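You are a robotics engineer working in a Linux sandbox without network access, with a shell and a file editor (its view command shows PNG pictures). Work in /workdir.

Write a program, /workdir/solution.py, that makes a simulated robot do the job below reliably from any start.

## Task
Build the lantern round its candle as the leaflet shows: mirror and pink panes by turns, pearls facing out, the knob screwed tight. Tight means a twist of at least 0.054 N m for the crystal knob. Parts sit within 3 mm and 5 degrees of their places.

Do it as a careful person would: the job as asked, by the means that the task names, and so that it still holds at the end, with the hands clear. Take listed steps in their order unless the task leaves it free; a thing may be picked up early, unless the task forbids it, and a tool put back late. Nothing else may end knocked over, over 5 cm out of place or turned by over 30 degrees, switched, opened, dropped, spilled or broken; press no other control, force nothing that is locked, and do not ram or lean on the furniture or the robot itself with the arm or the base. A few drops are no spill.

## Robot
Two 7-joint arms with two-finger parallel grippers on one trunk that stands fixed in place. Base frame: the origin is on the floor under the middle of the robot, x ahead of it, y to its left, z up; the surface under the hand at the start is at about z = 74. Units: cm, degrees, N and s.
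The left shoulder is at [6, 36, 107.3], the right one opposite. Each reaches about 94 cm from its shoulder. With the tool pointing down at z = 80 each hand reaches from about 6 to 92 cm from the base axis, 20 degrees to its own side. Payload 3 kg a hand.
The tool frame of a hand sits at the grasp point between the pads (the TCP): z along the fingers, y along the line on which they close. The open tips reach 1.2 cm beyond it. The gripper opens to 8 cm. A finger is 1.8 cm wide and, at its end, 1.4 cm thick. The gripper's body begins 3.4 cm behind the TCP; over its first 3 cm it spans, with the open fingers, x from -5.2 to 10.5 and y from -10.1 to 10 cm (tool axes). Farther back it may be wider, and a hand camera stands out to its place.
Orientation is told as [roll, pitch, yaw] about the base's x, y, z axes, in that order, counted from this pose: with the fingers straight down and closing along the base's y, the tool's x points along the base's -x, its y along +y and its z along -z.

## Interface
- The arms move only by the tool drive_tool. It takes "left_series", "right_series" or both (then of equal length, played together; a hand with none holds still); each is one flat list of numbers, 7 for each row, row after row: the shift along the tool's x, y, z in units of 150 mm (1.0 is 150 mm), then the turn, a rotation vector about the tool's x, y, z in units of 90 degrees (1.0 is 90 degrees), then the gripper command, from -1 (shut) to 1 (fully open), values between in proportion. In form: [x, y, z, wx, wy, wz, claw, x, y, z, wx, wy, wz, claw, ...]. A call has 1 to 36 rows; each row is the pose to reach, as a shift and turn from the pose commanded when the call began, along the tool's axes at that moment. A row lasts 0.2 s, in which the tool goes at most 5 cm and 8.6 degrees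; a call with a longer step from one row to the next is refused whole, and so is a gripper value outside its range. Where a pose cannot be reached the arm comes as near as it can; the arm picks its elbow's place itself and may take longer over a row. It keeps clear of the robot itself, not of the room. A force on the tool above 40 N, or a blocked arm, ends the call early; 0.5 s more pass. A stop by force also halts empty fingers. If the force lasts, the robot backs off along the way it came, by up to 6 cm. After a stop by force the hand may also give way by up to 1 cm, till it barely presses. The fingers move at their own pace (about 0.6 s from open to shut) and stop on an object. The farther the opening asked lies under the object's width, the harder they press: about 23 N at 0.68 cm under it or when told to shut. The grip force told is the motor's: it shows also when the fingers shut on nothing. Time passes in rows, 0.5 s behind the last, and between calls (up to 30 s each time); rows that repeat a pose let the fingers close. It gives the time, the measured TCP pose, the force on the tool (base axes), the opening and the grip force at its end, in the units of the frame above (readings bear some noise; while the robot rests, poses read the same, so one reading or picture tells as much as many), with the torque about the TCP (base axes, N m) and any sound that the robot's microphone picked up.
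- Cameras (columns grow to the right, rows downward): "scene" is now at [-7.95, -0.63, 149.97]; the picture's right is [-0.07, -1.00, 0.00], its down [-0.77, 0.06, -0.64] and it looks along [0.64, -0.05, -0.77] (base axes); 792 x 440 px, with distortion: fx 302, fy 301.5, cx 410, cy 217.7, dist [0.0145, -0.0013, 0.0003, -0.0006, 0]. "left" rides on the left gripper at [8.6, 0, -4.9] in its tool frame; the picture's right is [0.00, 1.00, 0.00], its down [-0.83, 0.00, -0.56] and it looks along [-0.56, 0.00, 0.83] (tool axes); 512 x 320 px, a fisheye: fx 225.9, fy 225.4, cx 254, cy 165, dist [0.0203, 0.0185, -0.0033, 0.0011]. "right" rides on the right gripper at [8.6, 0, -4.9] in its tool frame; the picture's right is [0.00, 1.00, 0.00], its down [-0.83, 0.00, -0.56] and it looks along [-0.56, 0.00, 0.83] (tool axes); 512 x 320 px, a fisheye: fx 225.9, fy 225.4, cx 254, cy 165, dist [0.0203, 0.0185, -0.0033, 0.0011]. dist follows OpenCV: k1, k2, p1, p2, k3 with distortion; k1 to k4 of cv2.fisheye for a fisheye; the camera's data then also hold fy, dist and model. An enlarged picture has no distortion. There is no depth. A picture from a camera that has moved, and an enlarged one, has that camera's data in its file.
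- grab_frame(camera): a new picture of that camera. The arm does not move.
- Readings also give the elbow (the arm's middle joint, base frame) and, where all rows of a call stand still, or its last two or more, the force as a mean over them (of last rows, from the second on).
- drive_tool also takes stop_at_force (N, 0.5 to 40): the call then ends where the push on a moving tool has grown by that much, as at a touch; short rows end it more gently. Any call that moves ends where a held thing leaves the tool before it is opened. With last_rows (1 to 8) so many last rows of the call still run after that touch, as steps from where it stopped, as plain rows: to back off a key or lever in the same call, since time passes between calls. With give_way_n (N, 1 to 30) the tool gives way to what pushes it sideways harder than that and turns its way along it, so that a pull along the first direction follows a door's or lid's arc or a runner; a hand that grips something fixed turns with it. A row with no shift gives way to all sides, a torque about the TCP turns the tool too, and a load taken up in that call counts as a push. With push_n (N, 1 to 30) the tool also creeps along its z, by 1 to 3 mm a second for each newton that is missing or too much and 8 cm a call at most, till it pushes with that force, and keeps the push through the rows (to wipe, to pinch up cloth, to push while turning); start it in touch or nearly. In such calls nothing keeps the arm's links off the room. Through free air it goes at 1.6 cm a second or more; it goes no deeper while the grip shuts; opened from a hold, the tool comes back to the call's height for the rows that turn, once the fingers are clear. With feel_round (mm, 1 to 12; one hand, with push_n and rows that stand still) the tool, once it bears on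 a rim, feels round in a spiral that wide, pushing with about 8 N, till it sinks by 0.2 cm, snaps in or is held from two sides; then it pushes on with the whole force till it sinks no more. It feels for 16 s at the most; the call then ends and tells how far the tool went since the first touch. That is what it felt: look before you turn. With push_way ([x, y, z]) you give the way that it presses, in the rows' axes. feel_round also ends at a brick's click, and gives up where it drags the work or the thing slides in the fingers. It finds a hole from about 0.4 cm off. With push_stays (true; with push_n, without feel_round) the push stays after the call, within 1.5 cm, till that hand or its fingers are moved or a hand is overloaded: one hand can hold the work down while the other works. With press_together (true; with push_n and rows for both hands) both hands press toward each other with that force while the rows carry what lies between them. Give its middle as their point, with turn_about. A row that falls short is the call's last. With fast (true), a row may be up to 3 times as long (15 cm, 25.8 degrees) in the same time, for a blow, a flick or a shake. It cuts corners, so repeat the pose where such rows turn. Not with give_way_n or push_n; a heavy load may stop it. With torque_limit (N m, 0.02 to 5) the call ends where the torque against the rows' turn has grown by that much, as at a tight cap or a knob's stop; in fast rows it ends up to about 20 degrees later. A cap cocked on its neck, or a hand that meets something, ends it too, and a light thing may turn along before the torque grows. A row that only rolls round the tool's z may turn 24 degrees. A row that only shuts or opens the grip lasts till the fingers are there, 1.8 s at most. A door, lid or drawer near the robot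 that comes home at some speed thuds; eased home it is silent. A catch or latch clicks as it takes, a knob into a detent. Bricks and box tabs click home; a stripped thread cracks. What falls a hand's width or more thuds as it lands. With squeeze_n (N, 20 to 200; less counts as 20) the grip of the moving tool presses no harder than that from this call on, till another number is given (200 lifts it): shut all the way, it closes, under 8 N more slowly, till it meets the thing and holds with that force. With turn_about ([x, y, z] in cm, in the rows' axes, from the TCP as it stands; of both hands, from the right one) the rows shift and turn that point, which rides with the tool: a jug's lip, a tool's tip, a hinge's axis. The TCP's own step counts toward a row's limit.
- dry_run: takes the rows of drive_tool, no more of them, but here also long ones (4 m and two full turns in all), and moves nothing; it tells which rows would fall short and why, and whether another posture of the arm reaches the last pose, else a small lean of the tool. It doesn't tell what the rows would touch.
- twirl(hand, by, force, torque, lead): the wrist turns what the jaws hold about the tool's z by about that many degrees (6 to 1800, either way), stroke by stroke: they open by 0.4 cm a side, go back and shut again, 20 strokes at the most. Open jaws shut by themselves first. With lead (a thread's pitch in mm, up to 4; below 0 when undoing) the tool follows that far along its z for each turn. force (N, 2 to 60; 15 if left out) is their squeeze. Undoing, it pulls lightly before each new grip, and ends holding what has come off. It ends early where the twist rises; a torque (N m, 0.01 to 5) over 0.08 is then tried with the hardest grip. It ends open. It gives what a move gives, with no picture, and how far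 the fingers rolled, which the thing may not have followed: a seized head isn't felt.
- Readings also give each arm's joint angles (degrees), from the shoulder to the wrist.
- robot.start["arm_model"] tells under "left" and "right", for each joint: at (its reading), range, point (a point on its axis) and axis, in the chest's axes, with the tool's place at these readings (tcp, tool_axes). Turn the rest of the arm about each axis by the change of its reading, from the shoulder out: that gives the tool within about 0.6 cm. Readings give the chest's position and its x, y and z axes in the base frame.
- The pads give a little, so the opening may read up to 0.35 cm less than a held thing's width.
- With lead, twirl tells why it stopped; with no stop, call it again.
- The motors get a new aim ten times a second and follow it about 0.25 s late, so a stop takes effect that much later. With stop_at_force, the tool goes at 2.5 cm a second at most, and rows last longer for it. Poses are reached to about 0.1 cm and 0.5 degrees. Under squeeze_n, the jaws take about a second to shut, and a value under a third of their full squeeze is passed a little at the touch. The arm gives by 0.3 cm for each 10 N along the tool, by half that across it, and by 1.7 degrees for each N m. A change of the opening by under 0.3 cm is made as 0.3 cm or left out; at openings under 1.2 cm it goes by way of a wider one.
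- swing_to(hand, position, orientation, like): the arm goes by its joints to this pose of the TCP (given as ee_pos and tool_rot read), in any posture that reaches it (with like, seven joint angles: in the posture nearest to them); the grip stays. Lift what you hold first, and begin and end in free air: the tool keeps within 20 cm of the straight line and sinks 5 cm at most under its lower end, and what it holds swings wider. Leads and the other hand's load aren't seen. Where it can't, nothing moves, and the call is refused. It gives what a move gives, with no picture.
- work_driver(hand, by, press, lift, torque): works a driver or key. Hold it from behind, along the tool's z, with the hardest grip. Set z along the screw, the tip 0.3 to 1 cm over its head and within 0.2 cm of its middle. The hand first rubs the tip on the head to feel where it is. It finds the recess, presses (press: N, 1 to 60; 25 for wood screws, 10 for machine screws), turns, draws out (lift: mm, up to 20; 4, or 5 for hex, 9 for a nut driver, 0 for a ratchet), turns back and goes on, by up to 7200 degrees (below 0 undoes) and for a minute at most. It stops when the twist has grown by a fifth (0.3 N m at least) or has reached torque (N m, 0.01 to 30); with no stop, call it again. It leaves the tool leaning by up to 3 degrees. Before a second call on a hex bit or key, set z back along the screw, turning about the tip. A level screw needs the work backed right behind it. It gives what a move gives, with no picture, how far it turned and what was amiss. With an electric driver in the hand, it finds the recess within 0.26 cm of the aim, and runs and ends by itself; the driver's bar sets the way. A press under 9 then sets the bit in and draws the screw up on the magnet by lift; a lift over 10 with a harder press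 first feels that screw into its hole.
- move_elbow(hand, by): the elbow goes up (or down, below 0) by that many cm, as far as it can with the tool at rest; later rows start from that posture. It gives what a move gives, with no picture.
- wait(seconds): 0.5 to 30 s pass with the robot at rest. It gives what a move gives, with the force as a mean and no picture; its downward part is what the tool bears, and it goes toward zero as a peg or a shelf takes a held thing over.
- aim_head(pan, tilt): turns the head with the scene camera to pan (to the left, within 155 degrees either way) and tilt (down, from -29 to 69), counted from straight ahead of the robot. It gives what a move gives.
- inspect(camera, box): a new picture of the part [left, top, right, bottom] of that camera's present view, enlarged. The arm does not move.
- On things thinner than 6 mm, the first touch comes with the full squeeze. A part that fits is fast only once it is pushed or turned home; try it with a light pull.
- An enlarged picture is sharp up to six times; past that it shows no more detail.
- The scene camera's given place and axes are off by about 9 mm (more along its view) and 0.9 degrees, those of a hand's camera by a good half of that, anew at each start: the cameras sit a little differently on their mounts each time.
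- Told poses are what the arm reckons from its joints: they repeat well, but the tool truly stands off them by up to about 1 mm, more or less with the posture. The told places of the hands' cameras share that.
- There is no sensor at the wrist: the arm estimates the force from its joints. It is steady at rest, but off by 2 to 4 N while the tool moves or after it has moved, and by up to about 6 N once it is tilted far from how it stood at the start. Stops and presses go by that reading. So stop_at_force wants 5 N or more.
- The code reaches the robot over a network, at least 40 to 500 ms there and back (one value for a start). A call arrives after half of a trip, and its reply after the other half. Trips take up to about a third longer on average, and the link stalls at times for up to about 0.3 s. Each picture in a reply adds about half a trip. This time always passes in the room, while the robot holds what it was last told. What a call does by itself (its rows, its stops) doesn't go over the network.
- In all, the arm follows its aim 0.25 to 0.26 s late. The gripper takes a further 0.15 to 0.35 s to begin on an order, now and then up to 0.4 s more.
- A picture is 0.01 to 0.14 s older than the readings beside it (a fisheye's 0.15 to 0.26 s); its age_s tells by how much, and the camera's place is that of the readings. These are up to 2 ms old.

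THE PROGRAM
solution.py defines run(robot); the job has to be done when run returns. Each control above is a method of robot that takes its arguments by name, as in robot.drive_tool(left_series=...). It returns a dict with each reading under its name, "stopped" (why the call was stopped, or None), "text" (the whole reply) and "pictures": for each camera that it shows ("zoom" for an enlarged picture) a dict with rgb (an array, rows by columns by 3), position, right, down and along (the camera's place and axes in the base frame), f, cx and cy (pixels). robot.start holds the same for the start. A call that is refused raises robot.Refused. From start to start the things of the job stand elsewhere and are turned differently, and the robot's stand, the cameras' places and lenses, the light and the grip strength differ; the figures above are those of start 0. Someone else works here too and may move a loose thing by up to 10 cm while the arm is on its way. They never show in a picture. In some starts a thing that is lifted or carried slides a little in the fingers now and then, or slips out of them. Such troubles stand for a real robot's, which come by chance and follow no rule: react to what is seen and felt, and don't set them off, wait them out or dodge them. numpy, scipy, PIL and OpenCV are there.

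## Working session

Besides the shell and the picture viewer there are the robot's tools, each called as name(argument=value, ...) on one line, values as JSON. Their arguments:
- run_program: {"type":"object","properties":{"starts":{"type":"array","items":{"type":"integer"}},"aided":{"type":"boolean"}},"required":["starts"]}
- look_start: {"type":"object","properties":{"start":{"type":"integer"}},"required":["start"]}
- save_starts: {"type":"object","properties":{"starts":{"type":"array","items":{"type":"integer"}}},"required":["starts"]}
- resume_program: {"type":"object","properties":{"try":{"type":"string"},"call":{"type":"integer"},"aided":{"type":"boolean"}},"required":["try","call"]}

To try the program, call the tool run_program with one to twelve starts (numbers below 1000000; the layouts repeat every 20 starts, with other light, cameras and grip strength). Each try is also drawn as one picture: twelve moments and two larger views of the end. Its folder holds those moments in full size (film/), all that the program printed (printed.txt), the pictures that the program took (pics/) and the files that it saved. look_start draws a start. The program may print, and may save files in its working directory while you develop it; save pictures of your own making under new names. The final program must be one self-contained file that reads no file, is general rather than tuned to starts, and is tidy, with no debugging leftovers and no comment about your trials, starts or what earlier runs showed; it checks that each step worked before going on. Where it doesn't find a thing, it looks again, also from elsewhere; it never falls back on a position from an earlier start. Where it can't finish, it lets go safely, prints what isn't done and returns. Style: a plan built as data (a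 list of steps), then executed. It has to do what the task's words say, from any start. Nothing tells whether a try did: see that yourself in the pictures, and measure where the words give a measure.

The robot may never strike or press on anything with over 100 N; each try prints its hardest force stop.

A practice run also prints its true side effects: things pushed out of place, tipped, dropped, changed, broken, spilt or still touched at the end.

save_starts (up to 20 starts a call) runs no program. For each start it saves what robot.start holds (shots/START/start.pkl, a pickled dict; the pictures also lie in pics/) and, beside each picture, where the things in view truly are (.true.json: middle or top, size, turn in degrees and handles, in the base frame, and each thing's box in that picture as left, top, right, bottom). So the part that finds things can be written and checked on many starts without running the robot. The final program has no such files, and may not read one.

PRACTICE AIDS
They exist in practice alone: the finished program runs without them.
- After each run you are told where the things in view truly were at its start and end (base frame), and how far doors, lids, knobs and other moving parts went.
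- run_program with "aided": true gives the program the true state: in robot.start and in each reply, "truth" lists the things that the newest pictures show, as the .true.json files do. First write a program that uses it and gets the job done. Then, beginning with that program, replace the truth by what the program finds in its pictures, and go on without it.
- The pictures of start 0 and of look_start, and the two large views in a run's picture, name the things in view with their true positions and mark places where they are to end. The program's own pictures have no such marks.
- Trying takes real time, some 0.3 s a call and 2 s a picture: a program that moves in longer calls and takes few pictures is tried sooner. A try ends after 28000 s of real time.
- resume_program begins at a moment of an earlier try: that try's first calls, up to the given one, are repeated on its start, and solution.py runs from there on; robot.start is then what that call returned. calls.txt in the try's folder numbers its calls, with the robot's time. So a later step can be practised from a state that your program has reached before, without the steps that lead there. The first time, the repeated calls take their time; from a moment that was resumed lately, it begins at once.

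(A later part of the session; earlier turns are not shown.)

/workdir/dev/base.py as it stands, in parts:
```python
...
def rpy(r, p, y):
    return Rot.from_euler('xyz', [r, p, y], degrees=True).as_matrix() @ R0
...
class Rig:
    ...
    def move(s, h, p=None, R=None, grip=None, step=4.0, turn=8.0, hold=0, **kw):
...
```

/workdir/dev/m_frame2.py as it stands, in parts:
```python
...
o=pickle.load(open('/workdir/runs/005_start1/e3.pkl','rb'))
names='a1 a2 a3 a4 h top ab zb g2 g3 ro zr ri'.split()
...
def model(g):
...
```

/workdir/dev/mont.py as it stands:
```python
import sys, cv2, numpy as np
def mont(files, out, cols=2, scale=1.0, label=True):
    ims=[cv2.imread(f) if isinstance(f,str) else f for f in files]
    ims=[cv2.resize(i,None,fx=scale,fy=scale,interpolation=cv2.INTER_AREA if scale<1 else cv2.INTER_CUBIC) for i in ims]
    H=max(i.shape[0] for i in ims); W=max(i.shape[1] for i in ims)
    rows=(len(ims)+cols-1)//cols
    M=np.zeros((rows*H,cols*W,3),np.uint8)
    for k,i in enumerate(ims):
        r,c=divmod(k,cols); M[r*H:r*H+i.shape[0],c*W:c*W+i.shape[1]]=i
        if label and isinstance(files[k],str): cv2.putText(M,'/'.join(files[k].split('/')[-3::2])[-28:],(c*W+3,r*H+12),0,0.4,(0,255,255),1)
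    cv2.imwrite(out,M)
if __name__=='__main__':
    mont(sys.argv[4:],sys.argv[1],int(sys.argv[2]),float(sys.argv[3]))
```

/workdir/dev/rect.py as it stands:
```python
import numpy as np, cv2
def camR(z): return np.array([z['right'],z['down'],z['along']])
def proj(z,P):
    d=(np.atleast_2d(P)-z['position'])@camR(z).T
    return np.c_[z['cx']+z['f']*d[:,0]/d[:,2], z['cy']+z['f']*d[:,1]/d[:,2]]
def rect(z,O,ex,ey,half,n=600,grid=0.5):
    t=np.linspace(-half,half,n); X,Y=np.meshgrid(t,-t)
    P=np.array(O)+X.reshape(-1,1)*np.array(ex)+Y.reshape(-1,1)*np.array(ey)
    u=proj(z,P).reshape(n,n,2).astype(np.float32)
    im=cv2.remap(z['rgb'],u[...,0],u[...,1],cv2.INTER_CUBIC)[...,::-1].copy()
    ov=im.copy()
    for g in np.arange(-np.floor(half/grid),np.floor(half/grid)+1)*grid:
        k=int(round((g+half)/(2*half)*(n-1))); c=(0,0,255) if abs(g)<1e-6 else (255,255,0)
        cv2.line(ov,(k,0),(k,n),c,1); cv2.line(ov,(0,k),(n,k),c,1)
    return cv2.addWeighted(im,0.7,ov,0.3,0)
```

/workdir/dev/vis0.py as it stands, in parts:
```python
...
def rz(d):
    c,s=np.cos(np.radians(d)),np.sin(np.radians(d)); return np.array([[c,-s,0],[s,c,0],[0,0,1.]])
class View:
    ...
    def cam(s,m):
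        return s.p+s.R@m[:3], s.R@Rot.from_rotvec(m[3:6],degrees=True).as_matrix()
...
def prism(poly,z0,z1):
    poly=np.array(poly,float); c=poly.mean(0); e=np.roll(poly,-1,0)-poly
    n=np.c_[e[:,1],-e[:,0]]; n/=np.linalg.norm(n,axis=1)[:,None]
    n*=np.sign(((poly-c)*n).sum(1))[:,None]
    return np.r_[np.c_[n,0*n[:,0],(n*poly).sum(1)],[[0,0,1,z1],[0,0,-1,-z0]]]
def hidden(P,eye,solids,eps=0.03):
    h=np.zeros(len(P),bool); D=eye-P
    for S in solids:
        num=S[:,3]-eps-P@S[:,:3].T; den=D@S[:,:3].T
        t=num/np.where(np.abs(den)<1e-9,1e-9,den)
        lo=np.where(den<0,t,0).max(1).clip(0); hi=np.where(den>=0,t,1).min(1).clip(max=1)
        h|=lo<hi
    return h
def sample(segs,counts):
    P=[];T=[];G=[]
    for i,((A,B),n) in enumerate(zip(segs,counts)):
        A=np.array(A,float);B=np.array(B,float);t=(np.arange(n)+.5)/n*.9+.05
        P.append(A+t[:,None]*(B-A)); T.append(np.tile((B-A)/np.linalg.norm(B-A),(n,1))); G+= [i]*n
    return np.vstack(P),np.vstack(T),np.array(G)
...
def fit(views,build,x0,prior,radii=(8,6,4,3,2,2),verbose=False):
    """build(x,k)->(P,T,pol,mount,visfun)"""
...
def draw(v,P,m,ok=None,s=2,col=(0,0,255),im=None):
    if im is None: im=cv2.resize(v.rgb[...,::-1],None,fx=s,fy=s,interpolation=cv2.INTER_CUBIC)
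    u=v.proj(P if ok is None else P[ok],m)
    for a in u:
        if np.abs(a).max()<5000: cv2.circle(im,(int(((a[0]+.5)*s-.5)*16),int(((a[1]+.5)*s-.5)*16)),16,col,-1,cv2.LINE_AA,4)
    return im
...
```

View /workdir/m.png

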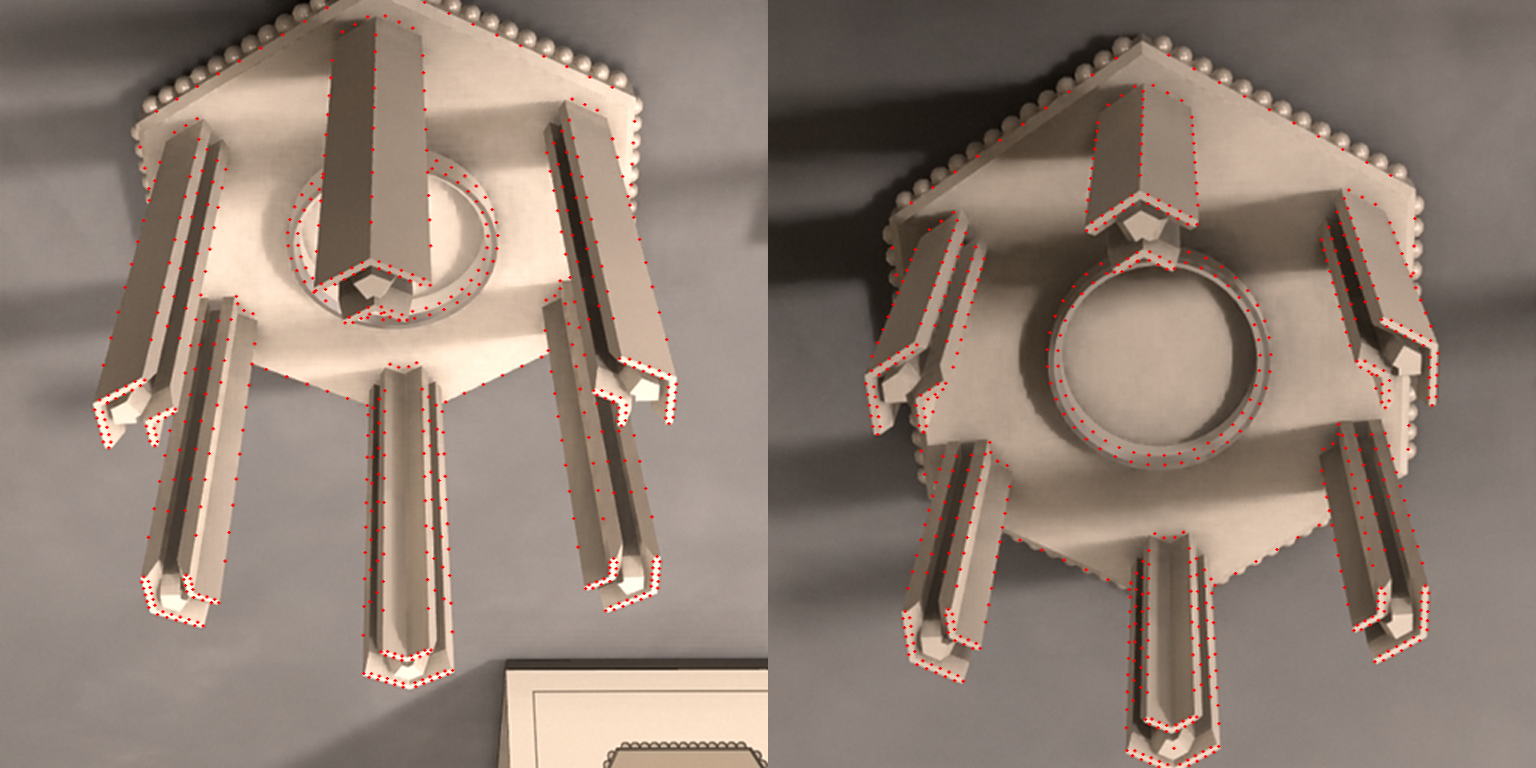

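```bash
cd /workdir && cat > dev/m_rest.py <<'EOF'
import sys,time;sys.path.insert(0,'/workdir/dev')
import m_frame2 as F
from m_frame2 import *
x=pickle.load(open('/workdir/dev/x_s1.pkl','rb')); dz=74-x[14]
for b in (0,6): x[b+1]+=dz*.562; x[b+2]-=dz*.827
x[14]=74; x[16:29]=[4.3,4.43,5.17,5.305,1.9,10,6,1,4.615,4.99,2.64,1.6,2.39]; x[29:]=0
x,sd,q=fit(V,build,x,np.r_[[.5]*12,.1,.1,0,1,np.zeros(13),np.tile([.003]*3+[.005]*3,N)],(4,3,3,2,2))
print(x[:16]); MR,ML=x[:6],x[6:12]; pickle.dump((MR,ML),open('/workdir/dev/mount_s1.pkl','wb'))
def gen(tags,m,mod,x0,prior,names,radii=(12,10,8,6,4,3,2,2),show=(0,1)):
    VV=[View(z) for z in o if z['tag'] in tags]
    def b(x,k):
        R=rz(x[3]); eye=R.T@(VV[k].cam(m)[0]-x[:3]); P,T,pol,sol=mod(x[4:],eye)
        return P@R.T+x[:3],T@R.T,pol,m,lambda e:~hidden(P,eye,sol)
    x,sd,q=fit(VV,b,np.array(x0,float),prior,radii)
    print(tags,x[:4],dict(zip(names.split(),x[4:].round(3).tolist())),[float(a[1]) for a in q])
    ims=[]
    for k in show:
        P,T,pol,_,vis=b(x,k); ims.append(draw(VV[k],P,m,vis(0),1))
    return ims
def hexa(a): return [(rz(60*k)@[a/np.cos(np.pi/6),0,0])[:2] for k in range(6)]
def circ(r,z,n):
    t=np.linspace(0,2*np.pi,n,endpoint=False); return np.c_[r*np.cos(t),r*np.sin(t),z+0*t],np.c_[-np.sin(t),np.cos(t),0*t]
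def sil(r,z0,z1,eye):
    d=np.hypot(*eye[:2]); a=np.arctan2(eye[1],eye[0]); b=np.arccos(min(r/d,1))
    return [([r*np.cos(a+e*b),r*np.sin(a+e*b),z0],[r*np.cos(a+e*b),r*np.sin(a+e*b),z1]) for e in (1,-1)]
def roof(g,eye):
    a,ze,ab,z1,z2,rs,zs,a0=g; S=[];c=[]
    H=lambda a,z,k:np.r_[hexa(a)[k%6],z]
    for k in range(6):
        S+=[(H(a,ze,k),H(a,ze,k+1)),(H(a0,0,k),H(a0,0,k+1)),(H(a,ze,k),H(ab,z1,k)),(H(ab,z2,k),H(ab,z2,k+1)),(H(ab,z1,k),H(ab,z1,k+1)),(H(ab,z1,k),H(ab,z2,k)),(H(a0,0,k),H(a,ze,k))]; c+=[12,10,10,6,5,4,4]
    S+=sil(rs,z2,zs-.15,eye); c+=[5,5]
    P,T,G=sample(S,c)
    return P,T,0*G,[prism(hexa(a),0,ze),prism(hexa(ab),0,z2)]
ims=gen(('roof','boss'),MR,roof,[61.2,-20.6,75,-96,5.9,2.2,1.3,5.3,6.9,.25,7.7,5.9],[.1,.1,0,1]+[.4]*8,'a ze ab z1 z2 rs zs a0',(20,20,16,12,10,8,6,4,3,2,2),(2,3))
def candle(g,eye):
    r,h,r2,rb=g; P,T,G=sample(sil(r,.3,h-.3,eye),[15,15]); A=circ(r2,h,50);B=circ(rb,0,50)
    P=np.r_[P,A[0],B[0]];T=np.r_[T,A[1],B[1]]
    return P,T,0*P[:,0],[prism(circ(min(r,r2,rb),0,24)[0][:,:2],0,h)]
ims+=gen(('candle',),MR,candle,[50.3,-23,75,0,2.25,7.2,2.2,2.2],[.1,.1,0,0]+[.3]*4,'r h r2 rb',show=(1,))
def stand(g,eye):
    a,b,h,w,t,H,sx,sy,sw,st,y0=g; S=[];c=[];sol=[prism([(-a,-b),(a,-b),(a,b),(-a,b)],0,h)]
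    def rect(x0,x1,y0,y1,z,n1,n2):
        C=[(x0,y0,z),(x1,y0,z),(x1,y1,z),(x0,y1,z)]
        for k in range(4): S.append((C[k],C[(k+1)%4])); c.append(n2 if k%2 else n1)
        return C
    rect(-a,a,-b,b,h,25,25)
    for j in (-1,0,1):
        C=rect(-sx-w,-sx+w,j*sy+y0-t,j*sy+y0+t,H,8,1); sol.append(prism([q[:2] for q in C],0,H))
        for q in C: S.append((q,(q[0],q[1],h))); c.append(8)
        rect(sx-sw,sx+sw,j*sy-st,j*sy+st,h,8,1)
    P,T,G=sample(S,c); return P,T,0*G,sol
ims+=gen(('stand',),ML,stand,[53.9,18,74,-95,8,9,2.6,2.3,.15,11.2,4,6,2.35,.2,0],[.1,.1,0,1]+[.1]*11,'a b h w t H sx sy sw st y0',(6,5,4,3,2,2),show=(1,2,3))
mont(ims,'/workdir/m.png',3)
EOF
time python3 dev/m_rest.py
```

```text
[ 0.165 -0.684 -0.405  0.061 -0.178  0.024  0.389  0.341  0.957 -0.16  -0.064  0.078 61.18  -2.441 74.     3.014]
('roof', 'boss') [ 61.164 -20.582  75.    -96.079] {'a': 5.911, 'ze': 2.808, 'ab': 1.405, 'z1': 5.02, 'z2': 6.811, 'rs': 0.294, 'zs': 7.7, 'a0': 5.894} [0.9, 0.47, 0.7, 0.73, 0.42, 0.12, 0.82, 0.7]
('candle',) [ 50.335 -23.074  75.      0.   ] {'r': 2.267, 'h': 7.114, 'r2': 2.247, 'rb': 2.232} [0.79, 0.57, 0.8]
('stand',) [ 53.936  18.016  74.    -94.764] {'a': 7.993, 'b': 8.997, 'h': 2.571, 'w': 2.298, 't': 0.163, 'H': 11.195, 'sx': 3.997, 'sy': 6.009, 'sw': 2.364, 'st': 0.202, 'y0': 0.004} [0.89, 0.95, 0.76, 0.83]
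real	0m7.686s
user	0m8.507s
sys	0m0.178s
```

View /workdir/m.png

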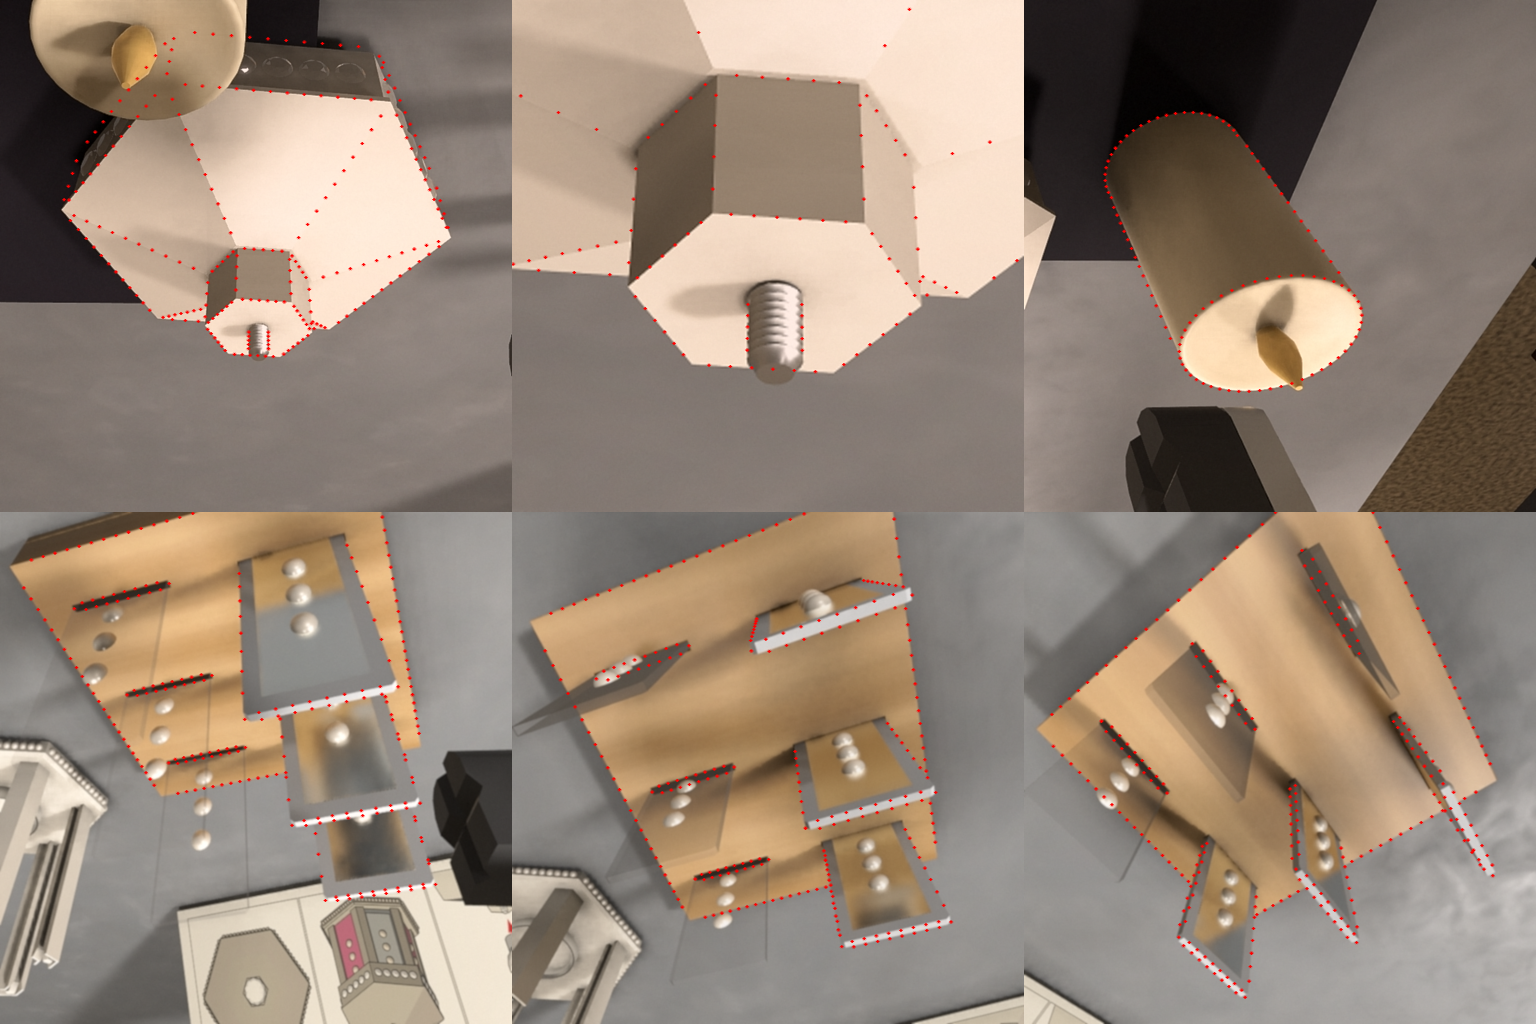

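```bash
cd /workdir
cat > dev/m_knob.py <<'EOF'
import sys,time;sys.path.insert(0,'/workdir/dev')
from m_frame2 import *
from rect import rect
MR,ML=pickle.load(open('/workdir/dev/mount_s1.pkl','rb'))
def corr(z,m):
    p,R=View(z).cam(m); return dict(z,position=p,right=R[:,0],down=R[:,1],along=R[:,2])
R=rz(-94.764); ims=[]
for i,sx,sy in ((38,-4,-6),(38,4,-6)):
    ims.append(rect(corr(o[i],ML),np.array([53.936,18.016,74])+R@[sx,sy-.16,5.9],R[:,0],[0,0,1],5.5,600,.5))
mont(ims,'/workdir/m.png',2)
o0=pickle.load(open('/workdir/runs/004_start0/e2.pkl','rb'))
g=(4.3,4.43,5.17,5.305,1.9,10,6,1,4.615,4.99,2.64,1.6,2.39);P,T,pol,sol=model(g)
VV=[View(o0[i]) for i in (0,4,8,12,16,20)]
def b(x,k):
    R=rz(x[9]); t=x[6:9]; return P@R.T+t,T@R.T,pol,x[:6],lambda eye:~hidden(P,R.T@(eye-t),sol)
x,sd,q=fit(VV,b,np.r_[-.05,.254,-.221,-.444,-.088,.517,58.03,-9.086,73.9,-22.9],np.r_[[.5]*6,.3,.3,.3,1],(10,8,8,6,6,4,4,3,3,2,2)); print(x,q); m=x[:6]
K=[View(o0[i]) for i in range(28,32)]
def circ(r,z,n):
    t=np.linspace(0,2*np.pi,n,endpoint=False); return np.c_[r*np.cos(t),r*np.sin(t),z+0*t],np.c_[-np.sin(t),np.cos(t),0*t]
def bk(x,k):
    R=Rot.from_euler('yz',x[3:5],degrees=True).as_matrix(); t=x[:3]; eye=R.T@(K[k].cam(m)[0]-t); rb,rc,L=x[5:8]
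    d=np.linalg.norm(eye); A=Rot.align_vectors([eye/d],[[0,0,1]])[0].as_matrix(); C=circ(rb*np.sqrt(1-(rb/d)**2),rb*rb/d,48); Pb,Tb=C[0]@A.T,C[1]@A.T
    a=np.arctan2(eye[1],eye[0]); bb=np.arccos(rc/np.hypot(*eye[:2]))
    Ps,Ts,_=sample([([rc*np.cos(a+e*bb),rc*np.sin(a+e*bb),-L],[rc*np.cos(a+e*bb),rc*np.sin(a+e*bb),-1.25]) for e in (1,-1)],[10,10]); C=circ(rc,-L,32)
    P=np.r_[Pb,Ps,C[0]];T=np.r_[Tb,Ts,C[1]]
    return P@R.T+t,T@R.T,0*P[:,0],m,lambda e:~hidden(P,eye,[prism(circ(rc,0,24)[0][:,:2],-L,-1)])
# ball centre from hand-picked pixels
px=[(228,202),(280,200),(226,256),(226,243)]; A=np.zeros((3,3));B=np.zeros(3)
for v,u in zip(K,px):
    p,R=v.cam(m); d=R@np.r_[(np.array(u)-v.c)/v.f,1]; d/=np.linalg.norm(d); M=np.eye(3)-np.outer(d,d); A+=M;B+=M@p
c=np.linalg.solve(A,B);print(c)
x,sd,q=fit(K,bk,np.r_[c,80,-140,1.37,.85,2.3],[.3,.3,.3,5,20,.1,.1,.2],(14,12,10,8,6,4,3,3)); print(x,q)
ims=[]
for k in range(4):
    P,T,pol,_,vis=bk(x,k); ims.append(draw(K[k],P,m,vis(0),.75))
mont(ims,'/workdir/m2.png',4)
EOF
python3 dev/m_knob.py
cat > dev/e4.py <<'EOF'
def run(robot):
    g = Rig(robot)
    g.move('right', [45, -50, 108])
    def rep(tag, r): print(tag, r['left_ee_pos'], r['left_tool_rot'], r['left_joint angles'], r['left_elbow'], r['stopped'], r['left_contact_force'])
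    for P in ([72, -3, 97], [50, -12, 97], [50, 10, 97], [40, 22, 97]):
        rep('at', g.move('left', P, rpy(0, 0, -80)))
        for y in (0, 70, 90, 110, 125, 0, -80, -180, -240, -260, -275, -180, -80):
            r = g.move('left', P, rpy(0, 0, y))
            if y > 0 or y < -200: rep(y, r)
            if y == 125 and P[0] == 72: print(r['text'])
    for k in range(3):
        P = np.array([55 + 5 * k, 10 - 7 * k, 97]); Y = -30 - 60 * k
        for i in range(4): rep('fine', g.move('left', P, rpy(0, 0, Y), hold=1))
        for i in range(3): rep('down', g.move('left', P - [0, 0, 9], rpy(0, 0, Y), hold=1))
    print(robot.dry_run(left_series=[0,0,0,0,0,1.9,1, 0,0,0,0,0,-3.5,1]))
EOF
cat dev/base.py dev/e4.py > solution.py; df -h /workdir | tail -1
```

```text
[ -0.074   0.357  -0.622  -0.527   0.007   0.445  58.065  -9.043  74.099 -22.864] [(np.float64(0.63), np.float64(0.68)), (np.float64(0.33), np.float64(0.84)), (np.float64(0.99), np.float64(0.32)), (np.float64(0.51), np.float64(0.64)), (np.float64(0.5), np.float64(0.69)), (np.float64(0.47), np.float64(0.75))]
[ 43.294 -41.143  76.489]
[  43.219  -41.143   76.603   79.778 -136.688    1.382    0.852    2.396] [(np.float64(1.24), np.float64(0.42)), (np.float64(1.03), np.float64(0.47)), (np.float64(1.0), np.float64(0.4)), (np.float64(1.29), np.float64(0.35))]
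/dev/vda        252G  1.5G   80G   2% /
```

View /workdir/m.png

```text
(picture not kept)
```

View /workdir/m2.png

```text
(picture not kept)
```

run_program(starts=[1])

```text
start 1: the program ran to its end; ended at 177 s after 79 calls; force stops 0; side effects: none; picture: runs/006_start1/film.png
truly, at the start (base frame, cm): lantern frame middle [61.2, -2.5, 79.0], turned 3.0 degrees; pillar candle middle [50.3, -23.0, 79.3], turned -91.0 degrees; mirror pane middle [60.1, 21.5, 79.9], turned -95.0 degrees; pink pane middle [59.4, 13.5, 79.9], turned -95.0 degrees; mirror pane middle [54.1, 22.0, 79.9], turned -95.0 degrees; pink pane middle [53.4, 14.0, 79.9], turned -95.0 degrees; mirror pane middle [48.1, 22.5, 79.9], turned -95.0 degrees; pink pane middle [47.4, 14.5, 79.9], turned -95.0 degrees; lantern roof middle [61.2, -20.6, 78.8], turned -96.0 degrees; crystal knob middle [48.8, -32.4, 76.2], turned -64.0 degrees; pane stand middle [53.9, 18.0, 75.3], turned -95.0 degrees; lantern leaflet middle [90.6, 22.3, 87.3], turned -90.0 degrees; roof stand middle [57.8, -27.1, 74.9], turned -91.0 degrees
truly, at the end (base frame, cm): lantern frame middle [61.2, -2.5, 79.0], turned 3.0 degrees; pillar candle middle [50.3, -23.0, 79.3], turned -91.0 degrees; mirror pane middle [60.1, 21.5, 79.9], turned -95.0 degrees; pink pane middle [59.4, 13.5, 79.9], turned -95.0 degrees; mirror pane middle [54.1, 22.0, 79.9], turned -95.0 degrees; pink pane middle [53.4, 14.0, 79.9], turned -95.0 degrees; mirror pane middle [48.1, 22.5, 79.9], turned -95.0 degrees; pink pane middle [47.4, 14.5, 79.9], turned -95.0 degrees; lantern roof middle [61.2, -20.6, 78.8], turned -96.0 degrees; crystal knob middle [48.8, -32.4, 76.2], turned -64.0 degrees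; pane stand middle [53.9, 18.0, 75.3], turned -95.0 degrees; roof stand middle [57.8, -27.1, 74.9], turned -91.0 degrees; lantern leaflet middle [90.6, 22.3, 87.3], turned -90.0 degrees
.3, -40.1, 125.5, 24.0, 38.7, -18.8] [17.69, 21.01, 133.77] None [1.3, 1.6, 1.1]
down [54.98, 9.98, 88.05] [0.0, -0.1, -29.8] [68.5, 23.1, -40.3, 125.5, 23.9, 38.8, -18.2] [17.62, 21.0, 133.88] None [1.3, -0.6, 0.7]
fine [60.02, 3.03, 96.89] [0.0, 0.4, -90.0] [59.1, 23.6, -30.5, 105.8, 14.0, 54.7, -67.6] [19.39, 21.7, 133.41] None [0.7, -0.4, 1.3]
fine [60.01, 2.94, 97.06] [0.0, -0.1, -90.0] [59.0, 23.3, -30.4, 105.9, 14.4, 54.5, -67.8] [19.4, 21.8, 133.49] None [1.0, -0.9, 1.2]
fine [59.99, 3.0, 96.99] [0.0, -0.1, -90.0] [58.9, 23.3, -30.4, 106.0, 14.4, 54.4, -67.8] [19.4, 21.8, 133.49] None [1.1, -0.3, 0.9]
fine [59.99, 3.0, 96.99] [0.0, -0.1, -90.0] [58.9, 23.3, -30.4, 106.0, 14.4, 54.4, -67.8] [19.4, 21.8, 133.49] None [1.1, -0.3, 1.0]
down [60.04, 3.03, 88.05] [0.0, -0.1, -90.0] [57.0, 31.7, -27.6, 108.0, 20.2, 45.0, -71.5] [21.61, 18.9, 130.41] None [1.5, -0.5, 1.5]
down [60.03, 3.03, 88.05] [0.0, -0.1, -90.0] [57.0, 31.6, -27.6, 108.1, 20.2, 45.0, -71.5] [21.6, 19.0, 130.39] None [1.4, -0.7, 1.2]
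down [59.93, 2.92, 87.87] [0.0, 0.4, -90.0] [57.3, 31.9, -27.7, 108.0, 19.8, 45.1, -71.0] [21.6, 18.79, 130.31] None [0.5, -1.0, 0.6]
fine [65.05, -3.92, 97.06] [0.2, -0.2, -150.2] [46.7, 35.7, -16.4, 83.5, 11.0, 62.3, -122.1] [24.7, 19.5, 128.41] None [0.3, 0.1, 0.4]
fine [64.95, -4.03, 97.05] [-0.2, 0.1, -150.1] [47.0, 35.8, -16.6, 83.3, 10.6, 62.6, -121.7] [24.71, 19.39, 128.3] None [0.0, 0.2, 1.4]
fine [65.0, -3.96, 96.98] [0.1, -0.1, -149.8] [46.8, 35.7, -16.5, 83.5, 10.9, 62.3, -121.6] [24.71, 19.5, 128.31] None [1.3, -0.3, 2.1]
fine [65.01, -4.01, 96.98] [0.1, -0.1, -149.8] [46.8, 35.8, -16.5, 83.4, 10.9, 62.4, -121.6] [24.7, 19.41, 128.32] None [1.8, 0.0, 1.1]
down [65.03, -3.96, 87.95] [0.0, 0.0, -150.1] [46.7, 42.6, -15.9, 86.1, 13.4, 53.2, -123.3] [26.3, 17.71, 125.2] None [-0.6, -1.1, 0.2]
down [64.94, -4.06, 88.05] [0.0, 0.1, -150.2] [46.9, 42.4, -15.9, 86.2, 13.3, 53.2, -123.2] [26.19, 17.7, 125.3] None [-0.1, -0.7, 0.1]
down [65.06, -3.97, 88.03] [0.0, 0.0, -150.1] [46.7, 42.5, -15.9, 86.1, 13.3, 53.3, -123.3] [26.31, 17.8, 125.31] None [-0.6, -1.3, -1.0]
{'stopped': None, 'text': 'left hand would fall short: row 1, 2 (row 1: joint 7 at its end (1 is at the shoulder); short by 0.0 cm and 46.0 degrees; another posture of the arm reaches the last pose)', 'left hand would fall short': 'row 1, 2 (row 1: joint 7 at its end (1 is at the shoulder); short by 0.0 cm and 46.0 degrees; another posture of the arm reaches the last pose)', 'pictures': {}}
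```

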